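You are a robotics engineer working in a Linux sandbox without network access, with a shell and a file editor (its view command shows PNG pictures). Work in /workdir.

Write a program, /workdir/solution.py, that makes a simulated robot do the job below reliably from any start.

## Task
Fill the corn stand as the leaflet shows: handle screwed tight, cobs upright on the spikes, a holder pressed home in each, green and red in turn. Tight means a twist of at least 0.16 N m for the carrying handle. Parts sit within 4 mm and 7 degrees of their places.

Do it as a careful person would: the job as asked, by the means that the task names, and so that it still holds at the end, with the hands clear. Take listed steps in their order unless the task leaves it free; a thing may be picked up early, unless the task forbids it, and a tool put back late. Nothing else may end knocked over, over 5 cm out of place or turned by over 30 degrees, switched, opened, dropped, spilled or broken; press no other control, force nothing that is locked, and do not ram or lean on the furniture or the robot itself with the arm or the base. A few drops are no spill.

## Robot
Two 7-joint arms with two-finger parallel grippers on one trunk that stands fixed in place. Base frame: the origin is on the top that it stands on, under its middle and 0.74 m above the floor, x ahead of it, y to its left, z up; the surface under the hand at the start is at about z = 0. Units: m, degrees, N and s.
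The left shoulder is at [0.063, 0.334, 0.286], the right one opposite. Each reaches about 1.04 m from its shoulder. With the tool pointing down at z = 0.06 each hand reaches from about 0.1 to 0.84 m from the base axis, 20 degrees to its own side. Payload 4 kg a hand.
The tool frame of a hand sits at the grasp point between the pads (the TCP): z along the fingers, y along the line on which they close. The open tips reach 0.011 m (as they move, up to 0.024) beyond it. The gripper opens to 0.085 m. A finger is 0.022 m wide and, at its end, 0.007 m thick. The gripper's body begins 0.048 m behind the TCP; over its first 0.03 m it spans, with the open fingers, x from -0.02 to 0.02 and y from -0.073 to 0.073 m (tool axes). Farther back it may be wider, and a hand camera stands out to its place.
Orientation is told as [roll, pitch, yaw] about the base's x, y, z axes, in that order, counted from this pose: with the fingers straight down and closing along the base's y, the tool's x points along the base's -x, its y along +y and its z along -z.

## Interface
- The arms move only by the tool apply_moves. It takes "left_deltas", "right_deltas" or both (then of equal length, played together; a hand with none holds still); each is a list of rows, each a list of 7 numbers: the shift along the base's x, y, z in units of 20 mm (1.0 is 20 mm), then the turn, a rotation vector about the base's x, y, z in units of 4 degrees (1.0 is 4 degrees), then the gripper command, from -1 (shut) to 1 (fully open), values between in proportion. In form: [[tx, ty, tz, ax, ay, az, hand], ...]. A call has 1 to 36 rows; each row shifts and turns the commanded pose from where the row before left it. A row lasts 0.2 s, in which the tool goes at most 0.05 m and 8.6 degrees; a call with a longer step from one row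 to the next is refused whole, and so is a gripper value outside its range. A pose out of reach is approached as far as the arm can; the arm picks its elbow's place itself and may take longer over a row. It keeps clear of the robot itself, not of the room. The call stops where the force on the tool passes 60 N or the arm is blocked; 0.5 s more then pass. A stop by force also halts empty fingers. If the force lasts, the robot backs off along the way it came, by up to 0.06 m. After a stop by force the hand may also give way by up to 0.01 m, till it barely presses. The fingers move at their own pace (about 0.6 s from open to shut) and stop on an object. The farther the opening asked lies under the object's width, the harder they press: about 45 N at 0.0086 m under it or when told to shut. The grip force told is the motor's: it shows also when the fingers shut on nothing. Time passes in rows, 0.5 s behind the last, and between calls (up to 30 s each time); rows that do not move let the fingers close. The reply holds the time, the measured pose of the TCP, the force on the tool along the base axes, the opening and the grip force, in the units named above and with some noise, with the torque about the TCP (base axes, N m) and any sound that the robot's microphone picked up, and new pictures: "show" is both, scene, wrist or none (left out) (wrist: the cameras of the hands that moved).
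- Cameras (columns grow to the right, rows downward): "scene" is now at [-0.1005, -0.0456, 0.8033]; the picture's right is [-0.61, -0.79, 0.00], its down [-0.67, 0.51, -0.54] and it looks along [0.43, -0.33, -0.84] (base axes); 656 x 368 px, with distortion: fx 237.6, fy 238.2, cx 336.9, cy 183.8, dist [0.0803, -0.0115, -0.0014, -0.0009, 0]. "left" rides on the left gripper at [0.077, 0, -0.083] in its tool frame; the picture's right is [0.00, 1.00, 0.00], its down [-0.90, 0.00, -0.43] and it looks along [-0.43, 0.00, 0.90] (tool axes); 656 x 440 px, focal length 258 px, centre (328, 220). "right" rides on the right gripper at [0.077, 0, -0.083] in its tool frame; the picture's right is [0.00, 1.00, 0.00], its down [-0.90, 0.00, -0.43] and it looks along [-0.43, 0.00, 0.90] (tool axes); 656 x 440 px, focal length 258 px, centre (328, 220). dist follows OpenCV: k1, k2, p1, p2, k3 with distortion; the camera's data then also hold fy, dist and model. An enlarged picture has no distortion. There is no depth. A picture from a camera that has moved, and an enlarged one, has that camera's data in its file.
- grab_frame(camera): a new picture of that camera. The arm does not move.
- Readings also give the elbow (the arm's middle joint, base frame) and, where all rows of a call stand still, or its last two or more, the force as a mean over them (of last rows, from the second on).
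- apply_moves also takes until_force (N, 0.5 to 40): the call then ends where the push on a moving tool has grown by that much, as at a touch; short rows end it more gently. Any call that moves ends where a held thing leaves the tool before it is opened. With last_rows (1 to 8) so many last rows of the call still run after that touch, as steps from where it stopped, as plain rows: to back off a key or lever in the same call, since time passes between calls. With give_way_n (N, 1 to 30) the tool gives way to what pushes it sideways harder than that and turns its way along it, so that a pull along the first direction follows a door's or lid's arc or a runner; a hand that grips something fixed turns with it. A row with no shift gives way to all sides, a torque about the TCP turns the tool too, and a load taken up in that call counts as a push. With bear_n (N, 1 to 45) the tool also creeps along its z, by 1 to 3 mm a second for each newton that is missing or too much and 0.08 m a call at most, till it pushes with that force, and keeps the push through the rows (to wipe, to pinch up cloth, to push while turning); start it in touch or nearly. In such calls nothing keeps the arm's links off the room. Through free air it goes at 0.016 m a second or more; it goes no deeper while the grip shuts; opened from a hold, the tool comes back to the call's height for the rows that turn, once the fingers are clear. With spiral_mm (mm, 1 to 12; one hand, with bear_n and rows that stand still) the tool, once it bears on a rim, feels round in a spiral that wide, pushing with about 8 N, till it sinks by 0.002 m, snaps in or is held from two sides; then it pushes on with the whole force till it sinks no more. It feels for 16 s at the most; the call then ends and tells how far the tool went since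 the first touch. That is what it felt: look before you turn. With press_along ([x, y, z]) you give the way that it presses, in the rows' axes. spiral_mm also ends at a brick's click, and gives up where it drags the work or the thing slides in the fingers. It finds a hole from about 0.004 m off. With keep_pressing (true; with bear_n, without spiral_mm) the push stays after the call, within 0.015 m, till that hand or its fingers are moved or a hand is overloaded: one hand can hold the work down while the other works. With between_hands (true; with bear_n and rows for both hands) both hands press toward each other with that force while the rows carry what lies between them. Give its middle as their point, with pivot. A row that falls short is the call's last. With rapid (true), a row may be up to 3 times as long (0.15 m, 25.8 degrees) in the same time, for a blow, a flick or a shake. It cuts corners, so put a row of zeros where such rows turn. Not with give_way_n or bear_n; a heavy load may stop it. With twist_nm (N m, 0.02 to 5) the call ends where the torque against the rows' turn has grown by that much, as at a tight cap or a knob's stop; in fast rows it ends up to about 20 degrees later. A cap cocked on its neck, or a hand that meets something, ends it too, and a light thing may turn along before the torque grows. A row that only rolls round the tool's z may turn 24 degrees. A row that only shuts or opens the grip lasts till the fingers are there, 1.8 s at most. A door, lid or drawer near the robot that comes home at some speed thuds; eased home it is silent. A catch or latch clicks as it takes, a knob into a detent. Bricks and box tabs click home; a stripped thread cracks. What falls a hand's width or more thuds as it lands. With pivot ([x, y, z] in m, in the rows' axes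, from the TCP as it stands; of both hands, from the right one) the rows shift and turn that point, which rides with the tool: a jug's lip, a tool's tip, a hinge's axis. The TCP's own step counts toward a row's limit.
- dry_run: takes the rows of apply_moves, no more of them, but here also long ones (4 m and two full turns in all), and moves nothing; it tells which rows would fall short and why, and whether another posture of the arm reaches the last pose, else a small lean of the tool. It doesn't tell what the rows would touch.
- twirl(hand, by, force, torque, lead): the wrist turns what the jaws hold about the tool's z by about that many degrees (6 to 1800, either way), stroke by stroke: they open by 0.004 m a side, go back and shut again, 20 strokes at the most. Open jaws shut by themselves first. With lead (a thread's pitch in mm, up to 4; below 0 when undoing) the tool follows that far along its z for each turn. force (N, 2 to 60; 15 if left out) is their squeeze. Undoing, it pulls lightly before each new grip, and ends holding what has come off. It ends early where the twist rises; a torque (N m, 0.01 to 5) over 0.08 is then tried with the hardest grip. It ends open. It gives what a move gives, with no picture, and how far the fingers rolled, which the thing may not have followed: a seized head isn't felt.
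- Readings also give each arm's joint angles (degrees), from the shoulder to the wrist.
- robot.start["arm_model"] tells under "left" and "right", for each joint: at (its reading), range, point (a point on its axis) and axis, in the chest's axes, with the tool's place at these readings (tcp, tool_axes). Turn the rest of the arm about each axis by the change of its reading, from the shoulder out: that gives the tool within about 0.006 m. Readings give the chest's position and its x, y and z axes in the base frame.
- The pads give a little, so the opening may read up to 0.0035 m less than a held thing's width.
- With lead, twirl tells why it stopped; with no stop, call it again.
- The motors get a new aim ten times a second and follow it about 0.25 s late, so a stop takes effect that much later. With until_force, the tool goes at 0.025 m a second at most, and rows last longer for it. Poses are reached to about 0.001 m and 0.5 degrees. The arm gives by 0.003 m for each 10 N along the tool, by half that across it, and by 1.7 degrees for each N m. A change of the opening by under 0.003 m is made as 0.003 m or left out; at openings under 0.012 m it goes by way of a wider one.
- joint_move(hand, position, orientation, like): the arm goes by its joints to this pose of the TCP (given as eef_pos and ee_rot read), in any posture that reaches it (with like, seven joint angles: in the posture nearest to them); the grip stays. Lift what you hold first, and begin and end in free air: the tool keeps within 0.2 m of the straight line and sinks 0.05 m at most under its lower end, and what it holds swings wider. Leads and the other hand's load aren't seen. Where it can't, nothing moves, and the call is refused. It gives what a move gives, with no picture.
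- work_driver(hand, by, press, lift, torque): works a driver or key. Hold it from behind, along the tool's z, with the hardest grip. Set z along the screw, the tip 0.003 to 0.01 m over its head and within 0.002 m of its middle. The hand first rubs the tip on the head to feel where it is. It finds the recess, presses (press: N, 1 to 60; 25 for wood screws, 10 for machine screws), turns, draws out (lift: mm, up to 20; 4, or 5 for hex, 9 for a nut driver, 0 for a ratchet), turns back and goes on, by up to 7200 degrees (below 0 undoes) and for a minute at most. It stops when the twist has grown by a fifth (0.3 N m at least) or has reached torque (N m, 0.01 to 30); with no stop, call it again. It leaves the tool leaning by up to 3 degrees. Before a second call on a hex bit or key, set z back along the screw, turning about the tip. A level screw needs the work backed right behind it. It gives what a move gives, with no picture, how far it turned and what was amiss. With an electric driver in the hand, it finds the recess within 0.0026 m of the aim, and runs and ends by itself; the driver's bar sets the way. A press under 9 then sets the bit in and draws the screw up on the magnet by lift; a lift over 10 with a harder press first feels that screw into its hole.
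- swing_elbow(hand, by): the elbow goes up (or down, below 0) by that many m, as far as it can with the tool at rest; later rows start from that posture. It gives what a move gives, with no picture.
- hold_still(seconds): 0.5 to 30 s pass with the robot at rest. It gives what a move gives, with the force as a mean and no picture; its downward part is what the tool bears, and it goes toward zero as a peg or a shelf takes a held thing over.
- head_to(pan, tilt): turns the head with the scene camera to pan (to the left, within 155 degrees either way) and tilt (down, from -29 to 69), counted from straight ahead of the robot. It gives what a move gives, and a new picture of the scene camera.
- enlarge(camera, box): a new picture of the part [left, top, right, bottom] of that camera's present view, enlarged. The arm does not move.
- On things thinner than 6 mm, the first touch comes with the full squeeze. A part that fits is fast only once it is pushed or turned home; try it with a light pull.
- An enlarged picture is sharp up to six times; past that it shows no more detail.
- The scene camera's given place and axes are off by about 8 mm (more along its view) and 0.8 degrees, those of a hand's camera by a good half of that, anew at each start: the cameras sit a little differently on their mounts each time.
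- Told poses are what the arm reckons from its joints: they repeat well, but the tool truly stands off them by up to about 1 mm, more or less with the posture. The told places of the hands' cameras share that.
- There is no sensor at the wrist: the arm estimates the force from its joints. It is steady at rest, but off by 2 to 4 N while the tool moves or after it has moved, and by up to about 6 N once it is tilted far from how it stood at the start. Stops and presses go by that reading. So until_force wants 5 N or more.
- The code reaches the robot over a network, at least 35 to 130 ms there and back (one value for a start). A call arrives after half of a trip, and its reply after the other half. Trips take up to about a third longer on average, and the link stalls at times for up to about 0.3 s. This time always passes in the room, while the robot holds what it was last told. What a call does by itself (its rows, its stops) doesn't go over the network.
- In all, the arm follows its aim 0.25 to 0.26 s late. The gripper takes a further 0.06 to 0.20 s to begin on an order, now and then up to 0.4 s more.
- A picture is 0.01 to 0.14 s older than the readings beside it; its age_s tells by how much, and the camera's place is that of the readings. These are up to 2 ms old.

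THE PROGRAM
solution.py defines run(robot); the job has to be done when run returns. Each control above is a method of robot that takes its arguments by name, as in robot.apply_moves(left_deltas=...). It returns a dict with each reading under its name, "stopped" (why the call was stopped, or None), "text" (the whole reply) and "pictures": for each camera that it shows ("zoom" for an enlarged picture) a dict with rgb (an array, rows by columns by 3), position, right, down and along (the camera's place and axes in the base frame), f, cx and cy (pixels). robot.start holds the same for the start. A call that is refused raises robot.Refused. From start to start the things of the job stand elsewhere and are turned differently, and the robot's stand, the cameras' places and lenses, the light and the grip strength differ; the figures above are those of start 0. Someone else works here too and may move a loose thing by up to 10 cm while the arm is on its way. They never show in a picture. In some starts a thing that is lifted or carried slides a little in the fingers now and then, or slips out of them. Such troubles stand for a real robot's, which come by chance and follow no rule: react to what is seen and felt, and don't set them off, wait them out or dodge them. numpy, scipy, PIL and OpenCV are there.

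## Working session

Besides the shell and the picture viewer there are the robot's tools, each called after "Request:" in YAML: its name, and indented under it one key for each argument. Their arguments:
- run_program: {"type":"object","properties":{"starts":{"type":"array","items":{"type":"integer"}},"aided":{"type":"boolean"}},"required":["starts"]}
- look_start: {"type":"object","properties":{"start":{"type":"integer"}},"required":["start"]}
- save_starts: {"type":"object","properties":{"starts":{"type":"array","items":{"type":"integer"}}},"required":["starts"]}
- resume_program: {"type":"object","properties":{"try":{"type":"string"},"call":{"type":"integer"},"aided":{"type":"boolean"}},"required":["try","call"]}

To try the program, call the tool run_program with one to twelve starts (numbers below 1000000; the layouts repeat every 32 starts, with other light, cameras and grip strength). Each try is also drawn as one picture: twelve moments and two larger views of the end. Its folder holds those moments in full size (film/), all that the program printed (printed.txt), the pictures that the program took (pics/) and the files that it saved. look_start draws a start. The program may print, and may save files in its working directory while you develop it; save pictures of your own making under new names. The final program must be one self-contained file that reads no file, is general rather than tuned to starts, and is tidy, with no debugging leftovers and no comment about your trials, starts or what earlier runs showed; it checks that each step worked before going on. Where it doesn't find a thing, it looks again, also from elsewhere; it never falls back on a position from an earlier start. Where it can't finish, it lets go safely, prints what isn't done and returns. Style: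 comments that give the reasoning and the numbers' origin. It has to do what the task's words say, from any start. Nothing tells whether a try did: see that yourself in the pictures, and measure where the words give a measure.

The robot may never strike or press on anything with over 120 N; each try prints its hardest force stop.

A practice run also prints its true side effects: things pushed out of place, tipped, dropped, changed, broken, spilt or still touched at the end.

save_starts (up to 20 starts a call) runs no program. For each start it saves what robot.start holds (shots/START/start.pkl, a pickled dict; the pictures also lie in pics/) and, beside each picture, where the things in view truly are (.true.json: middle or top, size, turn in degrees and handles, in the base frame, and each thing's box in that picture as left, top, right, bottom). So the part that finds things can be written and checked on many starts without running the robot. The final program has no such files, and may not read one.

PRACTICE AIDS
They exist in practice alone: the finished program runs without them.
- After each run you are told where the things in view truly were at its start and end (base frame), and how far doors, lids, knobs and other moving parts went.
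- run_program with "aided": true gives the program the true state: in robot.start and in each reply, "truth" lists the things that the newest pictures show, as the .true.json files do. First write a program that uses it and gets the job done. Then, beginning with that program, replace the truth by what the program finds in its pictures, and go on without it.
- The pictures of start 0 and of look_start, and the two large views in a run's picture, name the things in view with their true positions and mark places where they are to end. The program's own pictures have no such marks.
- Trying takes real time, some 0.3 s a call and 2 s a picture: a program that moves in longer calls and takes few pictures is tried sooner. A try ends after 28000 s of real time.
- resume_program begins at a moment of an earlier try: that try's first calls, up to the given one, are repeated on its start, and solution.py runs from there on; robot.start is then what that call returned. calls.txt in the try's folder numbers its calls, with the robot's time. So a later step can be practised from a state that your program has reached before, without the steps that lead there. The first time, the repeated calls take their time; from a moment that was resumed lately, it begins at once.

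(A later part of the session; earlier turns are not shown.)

Request:
run_program:
  starts: [1008,1029,1022,1011,1068,1017,1054,1023]
  aided: true

```text
start 1008: the program ran to its end; ended at 330 s after 159 calls; force stops 0; side effects: none; picture: runs/031_start1008/film.png
truly, at the start (base frame, m): corn stand middle [0.31, -0.37, 0.02], turned -90.0 degrees; corn cob middle [0.267, -0.041, 0.038], turned -91.0 degrees; corn cob middle [0.266, -0.109, 0.038], turned -51.0 degrees; corn cob middle [0.265, -0.177, 0.038], turned -11.0 degrees; corn cob middle [0.349, -0.042, 0.038], turned 29.0 degrees; corn cob middle [0.347, -0.178, 0.038], turned 69.0 degrees; corn cob middle [0.431, -0.044, 0.038], turned 109.0 degrees; corn cob middle [0.43, -0.112, 0.038], turned 149.0 degrees; corn cob middle [0.429, -0.18, 0.038], turned -171.0 degrees; carrying handle middle [0.37, -0.61, 0.101], turned 90.0 degrees; green corn holder middle [0.316, -0.769, 0.01], turned -172.0 degrees; green corn holder middle [0.217, -0.527, 0.01], turned 10.0 degrees; green corn holder middle [0.454, -0.567, 0.01], turned -30.0 degrees; red corn holder middle [0.26, -0.756, 0.01], turned -99.0 degrees; red corn holder middle [0.165, -0.33, 0.01], turned 153.0 degrees; red corn holder middle [0.498, -0.667, 0.01], turned 152.0 degrees
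truly, at the end (base frame, m): corn stand middle [0.31, -0.37, 0.02], turned -90.0 degrees; corn cob middle [0.267, -0.041, 0.038], turned -91.0 degrees; corn cob middle [0.297, -0.164, 0.038], turned -51.0 degrees; corn cob middle [0.201, -0.239, 0.021], turned 35.0 degrees; corn cob middle [0.349, -0.042, 0.038], turned 29.0 degrees; corn cob middle [0.347, -0.178, 0.038], turned 69.0 degrees; corn cob middle [0.474, -0.291, 0.021], turned -35.0 degrees; corn cob middle [0.43, -0.112, 0.038], turned 149.0 degrees; corn cob middle [0.432, -0.175, 0.038], turned -174.0 degrees; carrying handle middle [0.381, -0.696, 0.032], turned -56.0 degrees; green corn holder middle [0.316, -0.769, 0.01], turned -172.0 degrees; green corn holder middle [0.092, -0.47, 0.01], turned 143.0 degrees; green corn holder middle [0.217, -0.527, 0.01], turned 10.0 degrees; green corn holder middle [0.429, -0.398, 0.01], turned -28.0 degrees; red corn holder middle [0.242, -0.383, 0.018], turned 150.0 degrees; red corn holder middle [0.165, -0.33, 0.01], turned 153.0 degrees
('cob', 2) the cob part slipped out of the fingers
corn cob [0.297, -0.164, 0.038] 0
corn cob [0.201, -0.239, 0.021] 92
corn cob [0.474, -0.291, 0.021] 92
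corn cob [0.432, -0.175, 0.038] 0
rying handle [0.381, -0.696, 0.032] 104
 corn holder [0.429, -0.398, 0.01] 97
 corn holder [0.242, -0.383, 0.018] 97
t 330 cpu 55 pics 45

start 1029: the program ran to its end; ended at 298 s after 161 calls; force stops 0; side effects: none; picture: runs/031_start1029/film.png
truly, at the start (base frame, m): corn stand middle [0.09, -0.634, 0.02], turned -90.0 degrees; corn cob middle [0.198, -0.297, 0.038], turned -98.0 degrees; corn cob middle [0.188, -0.364, 0.038], turned -58.0 degrees; corn cob middle [0.178, -0.431, 0.038], turned -18.0 degrees; corn cob middle [0.279, -0.309, 0.038], turned 22.0 degrees; corn cob middle [0.259, -0.443, 0.038], turned 62.0 degrees; corn cob middle [0.36, -0.321, 0.038], turned 102.0 degrees; corn cob middle [0.35, -0.388, 0.038], turned 142.0 degrees; corn cob middle [0.34, -0.455, 0.038], turned -178.0 degrees; carrying handle middle [0.32, -0.86, 0.101], turned 90.0 degrees; green corn holder middle [0.247, -0.537, 0.01], turned -116.0 degrees; green corn holder middle [0.316, -0.655, 0.01], turned 100.0 degrees; green corn holder middle [0.377, -0.724, 0.01], turned 104.0 degrees; red corn holder middle [0.288, -0.719, 0.01], turned 82.0 degrees; red corn holder middle [0.414, -0.614, 0.01], turned -7.0 degrees; red corn holder middle [0.051, -0.806, 0.01], turned -111.0 degrees
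truly, at the end (base frame, m): corn stand middle [0.09, -0.634, 0.02], turned -90.0 degrees; corn cob middle [0.198, -0.297, 0.038], turned -98.0 degrees; corn cob middle [0.188, -0.364, 0.038], turned -58.0 degrees; corn cob middle [0.178, -0.431, 0.038], turned -18.0 degrees; corn cob middle [0.252, -0.348, 0.038], turned -11.0 degrees; corn cob middle [0.259, -0.443, 0.038], turned 62.0 degrees; corn cob middle [0.36, -0.321, 0.038], turned 102.0 degrees; corn cob middle [0.269, -0.556, 0.021], turned -24.0 degrees; corn cob middle [0.207, -0.547, 0.021], turned 164.0 degrees; carrying handle middle [0.261, -0.799, 0.101], turned 101.0 degrees; green corn holder middle [0.22, -0.643, 0.01], turned 5.0 degrees; green corn holder middle [0.316, -0.655, 0.01], turned 100.0 degrees; green corn holder middle [0.271, -0.657, 0.01], turned 104.0 degrees; green corn holder middle [0.341, -1.022, 0.01], turned 77.0 degrees; red corn holder middle [0.288, -0.719, 0.01], turned 82.0 degrees; red corn holder middle [0.269, -0.993, 0.01], turned -75.0 degrees
corn cob [0.252, -0.348, 0.038] 0
corn cob [0.269, -0.556, 0.021] 92
corn cob [0.207, -0.547, 0.021] 92
rying handle [0.261, -0.799, 0.101] 0
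 corn holder [0.22, -0.643, 0.01] 97
 corn holder [0.271, -0.657, 0.01] 97
t 298 cpu 44 pics 43

start 1022: the program ran to its end; ended at 314 s after 161 calls; force stops 0; side effects: none; picture: runs/031_start1022/film.png
truly, at the start (base frame, m): corn stand middle [0.31, -0.37, 0.02], turned -90.0 degrees; corn cob middle [0.278, -0.055, 0.038], turned -87.0 degrees; corn cob middle [0.282, -0.123, 0.038], turned -47.0 degrees; corn cob middle [0.286, -0.191, 0.038], turned -7.0 degrees; corn cob middle [0.36, -0.05, 0.038], turned 33.0 degrees; corn cob middle [0.367, -0.186, 0.038], turned 73.0 degrees; corn cob middle [0.442, -0.046, 0.038], turned 113.0 degrees; corn cob middle [0.445, -0.114, 0.038], turned 153.0 degrees; corn cob middle [0.449, -0.182, 0.038], turned -167.0 degrees; carrying handle middle [0.37, -0.61, 0.101], turned 90.0 degrees; green corn holder middle [0.042, -0.489, 0.01], turned 172.0 degrees; green corn holder middle [0.152, -0.478, 0.01], turned 127.0 degrees; green corn holder middle [0.458, -0.587, 0.01], turned 66.0 degrees; green corn holder middle [0.463, -0.733, 0.01], turned -116.0 degrees; red corn holder middle [0.134, -0.402, 0.01], turned -106.0 degrees; red corn holder middle [0.256, -0.633, 0.033], turned 54.0 degrees
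truly, at the end (base frame, m): corn stand middle [0.31, -0.37, 0.02], turned -90.0 degrees; corn cob middle [0.278, -0.055, 0.038], turned -87.0 degrees; corn cob middle [0.282, -0.123, 0.038], turned -47.0 degrees; corn cob middle [0.184, -0.285, 0.021], turned -137.0 degrees; corn cob middle [0.36, -0.05, 0.038], turned 33.0 degrees; corn cob middle [0.367, -0.186, 0.038], turned 73.0 degrees; corn cob middle [0.496, -0.29, 0.021], turned -33.0 degrees; corn cob middle [0.428, -0.136, 0.038], turned 156.0 degrees; corn cob middle [0.449, -0.182, 0.038], turned -167.0 degrees; carrying handle middle [0.341, -0.384, 0.022], turned -165.0 degrees; green corn holder middle [0.238, -0.379, 0.018], turned 156.0 degrees; green corn holder middle [0.114, -0.458, 0.01], turned -47.0 degrees; green corn holder middle [0.458, -0.587, 0.01], turned 66.0 degrees; red corn holder middle [0.134, -0.402, 0.01], turned -106.0 degrees; red corn holder middle [0.256, -0.633, 0.033], turned 54.0 degrees; red corn holder middle [0.391, -0.505, 0.01], turned -121.0 degrees
corn cob [0.184, -0.285, 0.021] 92
corn cob [0.496, -0.29, 0.021] 92
corn cob [0.428, -0.136, 0.038] 0
rying handle [0.341, -0.384, 0.022] 88
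 corn holder [0.238, -0.379, 0.018] 97
 corn holder [0.114, -0.458, 0.01] 97
 corn holder [0.227, -0.33, 0.02] 81
t 314 cpu 54 pics 45

start 1011: the program ran to its end; ended at 297 s after 151 calls; force stops 0; side effects: none; picture: runs/031_start1011/film.png
truly, at the start (base frame, m): corn stand middle [0.31, -0.37, 0.02], turned -90.0 degrees; corn cob middle [0.202, -0.044, 0.038], turned -88.0 degrees; corn cob middle [0.204, -0.112, 0.038], turned -48.0 degrees; corn cob middle [0.206, -0.18, 0.038], turned -8.0 degrees; corn cob middle [0.284, -0.042, 0.038], turned 32.0 degrees; corn cob middle [0.288, -0.178, 0.038], turned 72.0 degrees; corn cob middle [0.366, -0.039, 0.038], turned 112.0 degrees; corn cob middle [0.368, -0.107, 0.038], turned 152.0 degrees; corn cob middle [0.37, -0.175, 0.038], turned -168.0 degrees; carrying handle middle [0.37, -0.61, 0.101], turned 90.0 degrees; green corn holder middle [0.141, -0.735, 0.01], turned -10.0 degrees; green corn holder middle [0.088, -0.447, 0.01], turned -111.0 degrees; green corn holder middle [0.477, -0.697, 0.01], turned -36.0 degrees; green corn holder middle [0.178, -0.542, 0.01], turned -44.0 degrees; red corn holder middle [0.444, -0.549, 0.01], turned -34.0 degrees; red corn holder middle [0.098, -0.575, 0.01], turned -171.0 degrees
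truly, at the end (base frame, m): corn stand middle [0.31, -0.37, 0.02], turned -90.0 degrees; corn cob middle [0.202, -0.044, 0.038], turned -88.0 degrees; corn cob middle [0.204, -0.112, 0.038], turned -48.0 degrees; corn cob middle [0.206, -0.18, 0.038], turned -8.0 degrees; corn cob middle [0.284, -0.042, 0.038], turned 32.0 degrees; corn cob middle [0.303, -0.093, 0.038], turned 74.0 degrees; corn cob middle [0.464, -0.271, 0.021], turned -30.0 degrees; corn cob middle [0.368, -0.107, 0.038], turned 152.0 degrees; corn cob middle [0.353, -0.149, 0.038], turned -158.0 degrees; carrying handle middle [0.317, -0.395, 0.085], turned 91.0 degrees; green corn holder middle [0.141, -0.735, 0.01], turned -10.0 degrees; green corn holder middle [0.088, -0.447, 0.01], turned -111.0 degrees; green corn holder middle [0.437, -0.6, 0.01], turned -120.0 degrees; green corn holder middle [0.178, -0.542, 0.01], turned -44.0 degrees; red corn holder middle [0.444, -0.549, 0.01], turned -34.0 degrees; red corn holder middle [0.098, -0.575, 0.01], turned -171.0 degrees
('cob', 3) the cob part slipped out of the fingers
corn cob [0.303, -0.093, 0.038] 0
corn cob [0.464, -0.271, 0.021] 92
corn cob [0.353, -0.149, 0.038] 0
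rying handle [0.317, -0.395, 0.085] 0
 corn holder [0.437, -0.6, 0.01] 97
 corn holder [0.261, -0.441, 0.018] 97
t 297 cpu 49 pics 42

start 1068: the program ran to its end; ended at 271 s after 137 calls; force stops 0; side effects: none; picture: runs/031_start1068/film.png
truly, at the start (base frame, m): corn stand middle [0.282, -0.373, 0.02], turned -90.0 degrees; corn cob middle [0.276, -0.06, 0.038], turned -88.0 degrees; corn cob middle [0.278, -0.128, 0.038], turned -48.0 degrees; corn cob middle [0.28, -0.196, 0.038], turned -8.0 degrees; corn cob middle [0.358, -0.058, 0.038], turned 32.0 degrees; corn cob middle [0.362, -0.194, 0.038], turned 72.0 degrees; corn cob middle [0.44, -0.055, 0.038], turned 112.0 degrees; corn cob middle [0.442, -0.123, 0.038], turned 152.0 degrees; corn cob middle [0.444, -0.191, 0.038], turned -168.0 degrees; carrying handle middle [0.37, -0.61, 0.101], turned 90.0 degrees; green corn holder middle [0.324, -0.754, 0.01], turned 5.0 degrees; green corn holder middle [0.152, -0.738, 0.01], turned 152.0 degrees; green corn holder middle [0.455, -0.545, 0.01], turned 129.0 degrees; green corn holder middle [0.488, -0.715, 0.01], turned -45.0 degrees; red corn holder middle [0.442, -0.413, 0.01], turned 170.0 degrees; red corn holder middle [0.451, -0.629, 0.01], turned -164.0 degrees
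truly, at the end (base frame, m): corn stand middle [0.282, -0.373, 0.02], turned -90.0 degrees; corn cob middle [0.276, -0.06, 0.038], turned -88.0 degrees; corn cob middle [0.278, -0.128, 0.038], turned -48.0 degrees; corn cob middle [0.279, -0.195, 0.038], turned -8.0 degrees; corn cob middle [0.358, -0.058, 0.038], turned 32.0 degrees; corn cob middle [0.362, -0.193, 0.038], turned 72.0 degrees; corn cob middle [0.328, -0.248, 0.028], turned 111.0 degrees; corn cob middle [0.442, -0.123, 0.038], turned 152.0 degrees; corn cob middle [0.416, -0.18, 0.038], turned -168.0 degrees; carrying handle middle [0.364, -0.702, 0.031], turned -58.0 degrees; green corn holder middle [0.324, -0.754, 0.01], turned 5.0 degrees; green corn holder middle [0.152, -0.738, 0.01], turned 152.0 degrees; green corn holder middle [0.391, -0.343, 0.02], turned -25.0 degrees; green corn holder middle [0.488, -0.715, 0.01], turned -45.0 degrees; red corn holder middle [0.128, -0.518, 0.01], turned -168.0 degrees; red corn holder middle [0.442, -0.413, 0.01], turned 170.0 degrees
('cob', 3) the hand met something on its way down
('cob', 2) the cob part is not where it was seen
corn cob [0.328, -0.248, 0.028] 79
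corn cob [0.416, -0.18, 0.038] 0
rying handle [0.364, -0.702, 0.031] 103
 corn holder [0.391, -0.343, 0.02] 130
 corn holder [0.26, -0.441, 0.018] 97
t 270 cpu 50 pics 39

start 1017: the program ran to its end; ended at 303 s after 156 calls; force stops 0; side effects: none; picture: runs/031_start1017/film.png
truly, at the start (base frame, m): corn stand middle [0.363, -0.569, 0.02], turned 177.0 degrees; corn cob middle [0.243, -0.25, 0.038], turned -92.0 degrees; corn cob middle [0.24, -0.318, 0.038], turned -52.0 degrees; corn cob middle [0.238, -0.386, 0.038], turned -12.0 degrees; corn cob middle [0.325, -0.253, 0.038], turned 28.0 degrees; corn cob middle [0.32, -0.389, 0.038], turned 68.0 degrees; corn cob middle [0.407, -0.257, 0.038], turned 108.0 degrees; corn cob middle [0.404, -0.325, 0.038], turned 148.0 degrees; corn cob middle [0.402, -0.393, 0.038], turned -172.0 degrees; carrying handle middle [0.37, -0.81, 0.101], turned 90.0 degrees; green corn holder middle [0.366, -0.701, 0.01], turned 63.0 degrees; green corn holder middle [0.215, -0.817, 0.01], turned -155.0 degrees; green corn holder middle [0.472, -0.752, 0.01], turned -36.0 degrees; green corn holder middle [0.103, -0.902, 0.01], turned -132.0 degrees; red corn holder middle [0.42, -0.778, 0.01], turned 109.0 degrees; red corn holder middle [0.362, -0.984, 0.01], turned -76.0 degrees
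truly, at the end (base frame, m): corn stand middle [0.363, -0.569, 0.02], turned 177.0 degrees; corn cob middle [0.243, -0.25, 0.038], turned -92.0 degrees; corn cob middle [0.24, -0.318, 0.038], turned -52.0 degrees; corn cob middle [0.237, -0.384, 0.038], turned -9.0 degrees; corn cob middle [0.325, -0.254, 0.038], turned 28.0 degrees; corn cob middle [0.32, -0.39, 0.038], turned 68.0 degrees; corn cob middle [0.418, -0.447, 0.032], turned -162.0 degrees; corn cob middle [0.352, -0.429, 0.045], turned 146.0 degrees; corn cob middle [0.478, -0.386, 0.026], turned -59.0 degrees; carrying handle middle [0.368, -0.757, 0.101], turned 90.0 degrees; green corn holder middle [0.366, -0.701, 0.01], turned 63.0 degrees; green corn holder middle [0.215, -0.817, 0.01], turned -155.0 degrees; green corn holder middle [0.472, -0.752, 0.01], turned -36.0 degrees; green corn holder middle [0.33, -0.612, 0.018], turned 70.0 degrees; red corn holder middle [0.42, -0.778, 0.01], turned 109.0 degrees; red corn holder middle [0.362, -0.984, 0.01], turned -76.0 degrees
corn cob [0.418, -0.447, 0.032] 96
corn cob [0.352, -0.429, 0.045] 0
corn cob [0.478, -0.386, 0.026] 104
rying handle [0.368, -0.757, 0.101] 0
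 corn holder [0.33, -0.612, 0.018] 97
 corn holder [0.32, -0.547, 0.018] 97
t 303 cpu 53 pics 42

start 1054: the program ran to its end; ended at 330 s after 174 calls; force stops 0; side effects: none; picture: runs/031_start1054/film.png
truly, at the start (base frame, m): corn stand middle [0.31, -0.37, 0.02], turned -90.0 degrees; corn cob middle [0.278, -0.055, 0.038], turned -87.0 degrees; corn cob middle [0.282, -0.123, 0.038], turned -47.0 degrees; corn cob middle [0.286, -0.191, 0.038], turned -7.0 degrees; corn cob middle [0.36, -0.051, 0.038], turned 33.0 degrees; corn cob middle [0.367, -0.186, 0.038], turned 73.0 degrees; corn cob middle [0.442, -0.046, 0.038], turned 113.0 degrees; corn cob middle [0.445, -0.114, 0.038], turned 153.0 degrees; corn cob middle [0.449, -0.182, 0.038], turned -167.0 degrees; carrying handle middle [0.37, -0.61, 0.101], turned 90.0 degrees; green corn holder middle [0.042, -0.489, 0.01], turned 172.0 degrees; green corn holder middle [0.458, -0.587, 0.01], turned 66.0 degrees; green corn holder middle [0.463, -0.733, 0.01], turned -116.0 degrees; red corn holder middle [0.255, -0.633, 0.033], turned 54.0 degrees; red corn holder middle [0.391, -0.505, 0.01], turned -121.0 degrees; red corn holder middle [0.082, -0.685, 0.01], turned 175.0 degrees
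truly, at the end (base frame, m): corn stand middle [0.31, -0.37, 0.02], turned -90.0 degrees; corn cob middle [0.278, -0.055, 0.038], turned -87.0 degrees; corn cob middle [0.282, -0.123, 0.038], turned -47.0 degrees; corn cob middle [0.281, -0.186, 0.038], turned -4.0 degrees; corn cob middle [0.36, -0.05, 0.038], turned 33.0 degrees; corn cob middle [0.367, -0.186, 0.038], turned 73.0 degrees; corn cob middle [0.317, -0.214, 0.043], turned 119.0 degrees; corn cob middle [0.417, -0.131, 0.038], turned 131.0 degrees; corn cob middle [0.401, -0.241, 0.028], turned 156.0 degrees; carrying handle middle [0.246, -0.457, 0.021], turned -103.0 degrees; green corn holder middle [0.157, -0.38, 0.01], turned -61.0 degrees; green corn holder middle [0.141, -0.476, 0.01], turned 155.0 degrees; green corn holder middle [0.458, -0.587, 0.01], turned 66.0 degrees; red corn holder middle [0.128, -0.407, 0.01], turned -132.0 degrees; red corn holder middle [0.255, -0.633, 0.033], turned 54.0 degrees; red corn holder middle [0.391, -0.505, 0.01], turned -120.0 degrees
corn cob [0.281, -0.186, 0.038] 0
corn cob [0.317, -0.214, 0.043] 17
corn cob [0.417, -0.131, 0.038] 0
corn cob [0.401, -0.241, 0.028] 80
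rying handle [0.246, -0.457, 0.021] 95
 corn holder [0.157, -0.38, 0.01] 97
 corn holder [0.141, -0.476, 0.01] 97
 corn holder [0.128, -0.407, 0.01] 97
 corn holder [0.2, -0.274, 0.01] 97
t 330 cpu 52 pics 51

start 1023: the program ran to its end; ended at 310 s after 161 calls; force stops 0; side effects: none; picture: runs/031_start1023/film.png
truly, at the start (base frame, m): corn stand middle [0.253, -0.382, 0.02], turned -5.0 degrees; corn cob middle [0.238, -0.045, 0.038], turned -96.0 degrees; corn cob middle [0.232, -0.113, 0.038], turned -56.0 degrees; corn cob middle [0.225, -0.181, 0.038], turned -16.0 degrees; corn cob middle [0.32, -0.054, 0.038], turned 24.0 degrees; corn cob middle [0.306, -0.189, 0.038], turned 64.0 degrees; corn cob middle [0.402, -0.062, 0.038], turned 104.0 degrees; corn cob middle [0.395, -0.13, 0.038], turned 144.0 degrees; corn cob middle [0.388, -0.197, 0.038], turned -176.0 degrees; carrying handle middle [0.37, -0.61, 0.101], turned 90.0 degrees; green corn holder middle [0.146, -0.672, 0.01], turned -114.0 degrees; green corn holder middle [0.533, -0.634, 0.01], turned 165.0 degrees; green corn holder middle [0.456, -0.445, 0.01], turned 107.0 degrees; green corn holder middle [0.204, -0.774, 0.01], turned -50.0 degrees; red corn holder middle [0.421, -0.628, 0.01], turned 112.0 degrees; red corn holder middle [0.415, -0.346, 0.01], turned -69.0 degrees
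truly, at the end (base frame, m): corn stand middle [0.253, -0.382, 0.02], turned -5.0 degrees; corn cob middle [0.238, -0.045, 0.038], turned -96.0 degrees; corn cob middle [0.232, -0.113, 0.038], turned -56.0 degrees; corn cob middle [0.219, -0.164, 0.038], turned -22.0 degrees; corn cob middle [0.32, -0.054, 0.038], turned 24.0 degrees; corn cob middle [0.18, -0.239, 0.026], turned -153.0 degrees; corn cob middle [0.397, -0.279, 0.021], turned 168.0 degrees; corn cob middle [0.395, -0.118, 0.038], turned 142.0 degrees; corn cob middle [0.411, -0.187, 0.025], turned 142.0 degrees; carrying handle middle [0.267, -0.405, 0.085], turned 90.0 degrees; green corn holder middle [0.146, -0.672, 0.01], turned -114.0 degrees; green corn holder middle [0.533, -0.634, 0.01], turned 165.0 degrees; green corn holder middle [0.456, -0.445, 0.01], turned 107.0 degrees; green corn holder middle [0.215, -0.56, 0.017], turned 84.0 degrees; red corn holder middle [0.421, -0.628, 0.01], turned 112.0 degrees; red corn holder middle [0.415, -0.346, 0.01], turned -69.0 degrees
corn cob [0.219, -0.164, 0.038] 0
corn cob [0.18, -0.239, 0.026] 81
corn cob [0.397, -0.279, 0.021] 92
corn cob [0.395, -0.118, 0.038] 0
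corn cob [0.411, -0.187, 0.025] 90
rying handle [0.267, -0.405, 0.085] 0
 corn holder [0.215, -0.56, 0.017] 121
t 310 cpu 47 pics 45
```

```bash
cd /workdir && cat mk.sh && wc -l src/* && cat src/a_head.py
```

```text
#!/bin/bash
cd /workdir; cat src/[a-f]_*.py dev/wrap.py "$@" > solution.py; python -c "import solution"
  264 src/a_head.py
  180 src/b_arm.py
  226 src/c_camera.py
  360 src/d_room.py
  291 src/e_plan.py
  443 src/f_job.py
 1764 total
"""Fill the corn stand: screw in the handle, set eight cobs on the spikes, press a holder into each.

The right arm does all the work, seen through its own hand camera; the left one is parked.

1. Survey the top, calibrate the hand camera on the stand's spikes, and map the parts and what
   the arm must keep off (walls, leaflets, tray, block).
2. Move each part in the same way: look, plan grasp and seat together, look again from just over
   it, lift, measure how it sits in the fingers and where the seat is, press it in, look at the
   result. A part that is lost or has moved is searched for and taken again.
3. Holders lie on their sides. They are taken with the hand leaning one way and pressed in with
   it leaning the other way; one that lies awkwardly is first laid down on a free spot.

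Units are m, degrees and N. A pose is a 4 x 4 matrix in the base frame.
"""
import itertools
from collections import namedtuple
from dataclasses import dataclass, replace
from functools import cached_property, lru_cache

import cv2
import numpy as np
from scipy import ndimage
from scipy.optimize import least_squares
from scipy.spatial.transform import Rotation

# ---------------------------------------------------------------------------------------------
# The kit. Its sizes are measured in enlarged pictures. Each part is a body of revolution, given
# as (radius, height over its foot); a holder's foot is the underside of its flange.
# ---------------------------------------------------------------------------------------------
HOLDER_SHAPE = ((0.0108, 0.0), (0.0108, 0.003), (0.0066, 0.005), (0.0078, 0.012),
                (0.0078, 0.029), (0.0035, 0.0343))
SHAPES = {
    "handle": ((0.011, 0.0), (0.011, 0.013), (0.006, 0.019), (0.006, 0.113), (0.009, 0.113),
               (0.0157, 0.121), (0.0157, 0.146), (0.009, 0.153)),
    "cob": ((0.0225, 0.0), (0.0198, 0.0667), (0.0122, 0.068)),
    "green": HOLDER_SHAPE,
    "red": HOLDER_SHAPE,
}
COLOURS = ("green", "red")
CORE_RADIUS, COB_HEIGHT = SHAPES["cob"][-1]     # the core is the pale disc round a cob's bore
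PIN_LENGTH = 0.016
PLATE_TOP, RIM_INSIDE = 0.008, 0.1072
SPIKE_RING, SPIKE_TOP = 0.078, 0.039
THREAD_START, THREAD_END, THREAD_PITCH_MM = 0.021, 0.016, 1.25   # heights of the handle's foot
BLOCK_PEG = np.array([0.055, 0.0, 0.024])       # the handle waits on it; from the block's middle
BLOCK_HOLES = np.array([(x, 0.045 * y, 0.024) for x in (-0.01, -0.06) for y in np.arange(-1.5, 2)])
BELLY = {"handle": 0.1335, "cob": 0.034, "green": 0.017, "red": 0.017}  # middle of the body
LYING_SLOPE = {"handle": 2.0, "cob": -2.0, "green": -7.0, "red": -7.0}   # from foot to top

# The larger things are rectangles of these half sizes, grown by a radius, with the heights of
# their edges and floors. A leaflet stands at 60 degrees, hence its slant.
Form = namedtuple("Form", "half radius height floor slant", defaults=[0.0])
FORMS = {
    "stand": Form((0.0, 0.0), 0.110, 0.014, PLATE_TOP),
    "tray": Form((0.110, 0.082), 0.025, 0.014, 0.004),
    "block": Form((0.085, 0.095), 0.0, 0.024, 0.024),
    "leaflet": Form((0.001, 0.210), 0.0, 0.260, 0.0, slant=0.577),
}

UP = np.array([0.0, 0.0, 1.0])
EX, EY = np.array([1.0, 0.0, 0.0]), np.array([0.0, 1.0, 0.0])
TOOL_DOWN = np.diag([-1.0, 1.0, -1.0])      # the tool's axes at roll = pitch = yaw = 0


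class Trouble(Exception):
    """A step did not work; the caller looks again and retries."""


def needed(result, what):
    if not result:
        raise Trouble("found no " + what)
    return result


# ---------------------------------------------------------------------------------------------
# Geometry
# ---------------------------------------------------------------------------------------------
def norm(v):
    return np.linalg.norm(v, axis=-1)


def unit(v):
    return v / np.maximum(norm(v), 1e-12)[..., None]


def heading(degrees):
    a = np.radians(degrees)
    return np.stack([np.cos(a), np.sin(a), np.zeros_like(a)], axis=-1)


def bearing(v):
    return np.degrees(np.arctan2(v[..., 1], v[..., 0]))


def wrap(degrees, period=360.0):
    return (degrees + period / 2) % period - period / 2


def angle_between(a, b):
    return np.degrees(np.arccos(np.clip(a @ b, -1.0, 1.0)))


def turn(axis, degrees):
    return cv2.Rodrigues(np.asarray(axis, float) * np.radians(degrees))[0]


def at_height(point, z):
    return np.array([point[0], point[1], z])


def make_pose(rotation, position):
    pose = np.eye(4)
    pose[:3, :3], pose[:3, 3] = rotation, position
    return pose


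def turn_about(point, rotation, shift):
    """The motion that turns things about a point and shifts them."""
    return make_pose(rotation, point + shift - rotation @ point)


def transform(pose, points):
    return points @ pose[:3, :3].T + pose[:3, 3]


def shifted(pose, offset):
    return make_pose(pose[:3, :3], pose[:3, 3] + offset)


def difference(a, b):
    """The shift and the rotation vector (degrees) that lead from pose a to pose b."""
    rotation = Rotation.from_matrix(b[:3, :3] @ a[:3, :3].T)
    return b[:3, 3] - a[:3, 3], rotation.as_rotvec(degrees=True)


def leaning(camera_side, lean=0.0):
    """Tool axes with the camera toward that bearing and the fingers swung up toward it by lean."""
    return turn(UP, camera_side + 180.0) @ turn(EY, lean) @ TOOL_DOWN


def rings(shape, foot, axis, count=24):
    """Points round each circle of a body of revolution: (circles, count, 3)."""
    u = unit(np.cross(axis, EX if abs(axis[0]) < 0.7 else EY))
    spokes = heading(np.arange(count) * 360.0 / count) @ np.array([u, np.cross(axis, u), axis])
    return np.array([foot + height * axis + radius * spokes for radius, height in shape])


@dataclass(eq=False)
class Part:
    kind: str
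    foot: np.ndarray
    axis: np.ndarray            # from the foot to the top
    match: float = 0.0          # how well its outline fitted the picture, 0 to 1

    @property
    def shape(self):
        return SHAPES[self.kind]

    @property
    def top(self):
        return self.foot + self.shape[-1][1] * self.axis

    @property
    def middle(self):
        return (self.foot + self.top) / 2

    @property
    def nose(self):
        """The end that meets the seat first."""
        return self.foot - (PIN_LENGTH if self.kind in COLOURS else 0.0) * self.axis

    @property
    def radius(self):
        return max(radius for radius, _ in self.shape)

    @property
    def upright(self):
        return self.axis[2] > 0.8

    def moved(self, pose):
        return replace(self, foot=transform(pose, self.foot), axis=pose[:3, :3] @ self.axis)

    def surface(self):
        return rings(self.shape, self.foot, self.axis)

    def points(self):
        radii, heights = np.transpose(self.shape)
        levels = np.linspace(0.0, heights[-1], 8)
        shape = zip(np.interp(levels, heights, radii), levels)
        return np.vstack([rings(shape, self.foot, self.axis, 12).reshape(-1, 3), self.nose])

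    def prism(self):
        span = self.top - self.nose
        height = max(self.top[2], self.foot[2]) + self.radius * norm(self.axis[:2])
        return prism((self.top + self.nose) / 2, height, self.radius,
                     (norm(span[:2]) / 2, 0.0), bearing(span))


@dataclass(eq=False)
class Slab:
    """The stand, the cobs' tray, the handle's block or a leaflet."""
    kind: str
    pose: np.ndarray
    match: float = 0.0

    @property
    def middle(self):
        return self.pose[:3, 3]

    def moved(self, pose):
        return replace(self, pose=pose @ self.pose)

    def surface(self):
        form = FORMS[self.kind]
        spokes = heading(np.arange(1.5, 360.0, 3.0))
        edge = np.sign(spokes) * (*form.half, 0.0) + form.radius * spokes
        return transform(self.pose, np.array([edge, edge + form.height * (UP + form.slant * EX)]))

    def prism(self, height=None):
        form = FORMS[self.kind]
        return prism(self.middle, height or form.height, form.radius, form.half,
                     bearing(self.pose[:3, 0]), form.slant)

    def covers(self, point, margin=0.0):
        return footprint_distance(self.prism(), point).item() < -margin


def resting(kind, point, floor, direction=None):
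    """A part on a floor with its thickest stretch over a point: upright, or lying toward direction."""
    if direction is None:
        return Part(kind, at_height(point, floor), UP)
    axis = turn(np.cross(heading(direction), UP), LYING_SLOPE[kind]) @ heading(direction)
    return Part(kind, at_height(point - BELLY[kind] * axis, floor + SHAPES[kind][0][0]), axis)


def prism(centre, height, radius=0.0, half=(0.0, 0.0), yaw=0.0, slant=0.0):
    """An obstacle that stands on the top: a rectangle grown by a radius, up to a height.

    It leans along its first axis by slant for each unit of height.
    """
    return np.array([centre[0], centre[1], *heading(yaw)[:2], *half, radius, slant, height])


def footprint_distance(prisms, points):
    """Signed level distance of each point from each prism's outline: (prisms, points)."""
    x, y, cos, sin, half_u, half_v, radius, slant, _ = np.reshape(prisms, (-1, 9)).T[:, :, None]
    px, py, pz = np.reshape(points, (-1, 3)).T
    u = np.abs((px - x) * cos + (py - y) * sin - slant * pz) - half_u
    v = np.abs((py - y) * cos - (px - x) * sin) - half_v
    return corner_distance(u, v) - radius


def prism_distance(prisms, points):
    """Signed distance of each point from each prism: (prisms, points)."""
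    above = np.reshape(points, (-1, 3))[:, 2] - np.reshape(prisms, (-1, 9))[:, 8:]
    return corner_distance(footprint_distance(prisms, points), above)


def corner_distance(u, v):
    """Signed distance from the quadrant in which u and v are both negative."""
    outside = np.sqrt(np.maximum(u, 0) ** 2 + np.maximum(v, 0) ** 2)
    return outside + np.minimum(np.maximum(u, v), 0)
```

```bash
cd /workdir && cat src/c_camera.py
```

```text
# ---------------------------------------------------------------------------------------------
# Pictures
# ---------------------------------------------------------------------------------------------
CELL = 0.003        # the top within the arm's reach, as a grid of points
GROUND = np.moveaxis(np.mgrid[-0.1:0.9:CELL, -1.3:0.45:CELL, 0:1], 0, -1)[:, :, 0]


def ramp(values, zero_at, one_at):
    return np.clip((values - zero_at) / (one_at - zero_at), 0, 1)


def sample(image, pixels):
    """The image between its pixels, not-a-number outside it; pixels is (rows, columns, 2)."""
    return cv2.remap(image, pixels.astype(np.float32), None, cv2.INTER_LINEAR,
                     borderValue=(np.nan,) * 3)


def paint(canvas, outlines, value=1):
    """Fill the hull of each two outlines in a row: the silhouette of the body they bound."""
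    for pair in zip(outlines, outlines[1:]):
        corners = np.clip(np.vstack(pair), -1e4, 1e4).round().astype(np.int32)
        cv2.fillConvexPoly(canvas, cv2.convexHull(corners), value)
    return canvas


class Camera:
    """What is learnt about the hand camera at each start."""

    def __init__(self):
        self.mount = np.eye(4)      # from its told pose to its true one
        self.gains = np.ones(3)     # these undo its colour cast

    def balance(self, views):
        """Set the gains by the bare top, which fills most of the views round the arm's base."""
        logs = np.log([sample(view.raw, view.project(GROUND[20:230:3, 130:330:3])) for view in views])
        cast = np.nanmedian((logs - logs[..., 1:2]).reshape(-1, 3), axis=0)
        self.gains = np.exp([0.19, 0.0, -0.29] - cast)      # its wood, beside white paper
        for view in views:
            view.forget()


class View:
    """A picture of the hand camera, with the tool's pose and opening at that time."""

    def __init__(self, camera, picture, tool, opening):
        self.camera, self.tool, self.opening = camera, tool, opening
        # The offset keeps the grain of black areas out of the colour ratios.
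        self.raw = cv2.GaussianBlur(np.float32(picture["rgb"]), (0, 0), 0.6) + 8
        self.size = self.raw.shape[:2]
        self.focal = picture["f"]
        self.centre = np.array([picture["cx"], picture["cy"]]) - 0.5    # in array indices
        axes = np.transpose([picture["right"], picture["down"], picture["along"]])
        self.told = make_pose(Rotation.from_matrix(axes).as_matrix(), picture["position"])

    @property
    def pose(self):
        return self.told @ self.camera.mount

    @property
    def eye(self):
        return self.pose[:3, 3]

    def project(self, points):
        local = (points - self.eye) @ self.pose[:3, :3]
        return self.centre + self.focal * local[..., :2] / np.maximum(local[..., 2:], 0.005)

    def rays(self, pixels):
        flat = (np.asarray(pixels) - self.centre) / self.focal
        return unit(flat @ self.pose[:3, :2].T + self.pose[:3, 2])

    def on_level(self, pixels, z):
        rays = self.rays(pixels)
        return self.eye + rays * ((z - self.eye[2]) / np.minimum(rays[..., 2:], -1e-3))

    def scale(self, point):
        """Pixels to the metre at a point."""
        return self.focal / np.maximum((point - self.eye) @ self.pose[:3, 2], 0.02)

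    def mask(self, surfaces, grow):
        """The pixels within so many pixels of the silhouettes of these surfaces."""
        canvas = np.ones(self.size, np.uint8)
        for surface in surfaces:
            paint(canvas, self.project(surface), 0)
        return cv2.distanceTransform(canvas, cv2.DIST_L2, 3) <= grow

    @cached_property
    def colour(self):
        """The picture without its colour cast, not-a-number where the hand is in the way."""
        solids = [transform(self.tool, solid_points(solid, 1.0)).reshape(2, -1, 3)
                  for solid in hand_solids(self.opening)[:13]]
        # Till its mount is known, the camera may see the fingers 5 degrees off.
        slack = 0.09 if np.array_equal(self.camera.mount, np.eye(4)) else 0.004
        colour = self.raw * np.float32(self.camera.gains)
        colour[self.mask(solids, slack * self.focal)] = np.nan
        return colour

    @cached_property
    def looks(self):
        """How much each pixel looks like each thing, 0 to 1.

        Hue and saturation are: table 33 and 0.4, block and knob 36 and 0.65, kernels 45 and
        0.7, core 45 and 0.35, paper and walls under 0.25. Glare changes the hue little.
        """
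        red, green, blue = np.moveaxis(self.colour, 2, 0)
        saturation = 1 - blue / red
        hue = 60 * (green - blue) / np.maximum(red - blue, 1)
        hue = np.where(self.raw[..., 0] > 245, np.minimum(hue, 50), hue)    # red burns out first
        timber = ramp(hue, 22, 28) * ramp(hue, 43, 39) * ramp(saturation, 0.22, 0.32)
        light = green / np.median(np.append(green[timber > 0.5], 120))
        chroma = light * (red - blue) / green
        corn = ramp(hue, 38, 43) * ramp(hue, 62, 54) * ramp(saturation, 0.12, 0.3)
        looks = {
            "red": ramp((red - green - np.abs(green - blue)) / (red + green), 0.05, 0.33),
            "green": ramp((green - np.maximum(red, blue)) / (red + green), -0.03, 0.22),
            "cob": corn * ramp(chroma, 0.15, 0.35),
            "timber": timber,
            "pale": ramp(saturation, 0.75, 0.15),
            "dark": -np.log(light),
            "stand": ramp(np.log(light), 0.2, -1.2) * ramp(saturation, 0.75, 0.35),
            "tray": ramp(saturation, 0.08, -0.1) * ramp(light, 0.4, 0.6),
            "leaflet": ramp(saturation, 0.45, 0.1) * ramp(light, 0.4, 1.4),
            "any": np.log(self.colour) / 0.25,      # for edges of whatever colours
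        }
        return {kind: np.float32(image) for kind, image in looks.items()}

    def forget(self):
        """Drop what was worked out with the camera's earlier data."""
        for name in ("colour", "looks"):
            vars(self).pop(name, None)


def outline(view, surface, count=72):
    """Evenly spaced points on a surface's silhouette, and its outward normals in the picture."""
    pixels = view.project(surface)
    origin, zoom = pixels.min(axis=(0, 1)), 400 / np.ptp(pixels, axis=(0, 1)).max()
    canvas = paint(np.zeros((401, 401), np.uint8), (pixels - origin) * zoom)
    contour = cv2.findContours(canvas, cv2.RETR_EXTERNAL, cv2.CHAIN_APPROX_NONE)[0][0][:, 0]
    picks = np.linspace(0, len(contour), count, endpoint=False).astype(int)
    along = (np.roll(contour, -5, axis=0) - np.roll(contour, 5, axis=0))[picks]
    edge = contour[picks] / zoom + origin
    nearest = norm(edge[:, None] - pixels.reshape(-1, 2)).argmin(axis=1)
    ranges = norm(surface.reshape(-1, 3)[nearest] - view.eye)
    return view.eye + ranges[:, None] * view.rays(edge), unit(along[:, ::-1] * [-1.0, 1.0])


def edges(view, thing):
    """The edges to look for, as (look, surface, the step in that look that is usual there)."""
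    def circle(radius, centre, axis):
        return rings([(radius, 0.0)] * 2, centre, axis, 72)

    if thing.kind == "stand":
        inside = circle(RIM_INSIDE, thing.middle + FORMS["stand"].height * UP, UP)
        return [("dark", thing.surface(), 0.8), ("dark", inside, 0.8)]
    if thing.kind == "cob" and thing.axis @ unit(view.eye - thing.top) > 0.45:
        return [("cob", thing.surface(), 0.8),
                ("pale", circle(CORE_RADIUS, thing.top, thing.axis), 0.25),
                ("dark", circle(0.0022, thing.top - 0.004 * thing.axis, thing.axis), 0.4)]
    if thing.kind == "handle" and norm(view.eye - thing.top) < 0.13:
        # In the fingers, the knob would outweigh the foot, whose side mirrors the plate under it.
        return [("any", thing.surface()[1:3], 0.8), ("any", thing.surface()[4:], 0.8)]
    # Steel mirrors what is round it, the block is wood on wood, and the tray pales in bright light.
    looks = {"handle": ["any"], "block": ["any"], "tray": ["tray", "any"]}
    return [(look, thing.surface(), 0.8) for look in looks.get(thing.kind, [thing.kind])]


def contrast(view, thing, motions, reach):
    """How well the edges match after each small motion (shift, spin about the middle).

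    The picture is compared at reach inside and outside the edges. Hidden edges do not count,
    as long as a third shows. One strong edge can't make up for a missing one.
    """
    total = np.zeros(len(motions))
    if np.isnan(sample(view.raw, view.project(thing.middle)[None, None])).all():
        return total
    marks = edges(view, thing)
    for look, surface, usual in marks:
        points, normals = outline(view, surface)
        flow = motions[:, None, :3] + np.cross(motions[:, None, 3:], points - thing.middle)
        pixels = view.project(points + flow)
        across = normals * max(reach * view.scale(thing.middle), 1.5)
        step = sample(view.looks[look], pixels - across) - sample(view.looks[look], pixels + across)
        if step.ndim == 3:
            step = np.tanh(norm(step))
        shown = np.maximum(np.isfinite(step).sum(axis=1), len(points) / 3)
        total += np.tanh(np.nansum(step, axis=1) / shown / usual) / len(marks)
    return total


def fit(views, thing, span, shifts=(EX, EY), spins=(), finest=0.0001, pivot=None):
    """Slide and turn a thing by up to span till its edges match the views best, coarse to fine."""
    lever = thing.middle - (thing.middle if pivot is None else pivot)
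    size = norm(thing.surface() - thing.middle + lever).max()
    basis = [(*shift, 0, 0, 0) for shift in shifts]
    basis += [(*np.cross(spin, lever) / size, *spin / size) for spin in spins]
    grid = np.array(list(itertools.product(range(-3, 4), repeat=len(basis))))
    step = span / 3
    while True:
        motions = step * grid @ basis
        scores = np.mean([contrast(view, thing, motions, max(step, 0.0005)) for view in views], 0)
        # Of motions that match equally well, take the smallest.
        best = np.argmax(scores - 0.0005 * norm(grid))
        motion = turn_about(thing.middle, cv2.Rodrigues(motions[best, 3:])[0], motions[best, :3])
        thing = replace(thing.moved(motion), match=scores[best])
        step /= 2
        if step < finest:
            return thing


def best_fit(views, guesses, span, **freedom):
    """Fit all guesses roughly and the best few of them finely."""
    def refined(thing, span, finest):
        spins = () if getattr(thing, "upright", thing.kind == "stand") else (UP,)
        return fit(views, thing, span, spins=spins, finest=finest, **freedom)

    rough = sorted((refined(guess, span, span / 7) for guess in guesses), key=lambda t: -t.match)
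    return max((refined(thing, span / 3, 0.0001) for thing in rough[:3]), key=lambda t: t.match)


def mosaic(views, look, points):
    """The median of a look over the views that show each point of a grid."""
    layers = np.sort([sample(view.looks[look], view.project(points)) for view in views], axis=0)
    shown = np.isfinite(layers).sum(axis=0, keepdims=True)
    middle = np.take_along_axis(layers, np.concatenate([(shown - 1) // 2, shown // 2]), axis=0)
    return np.nan_to_num(middle.mean(axis=0))
```

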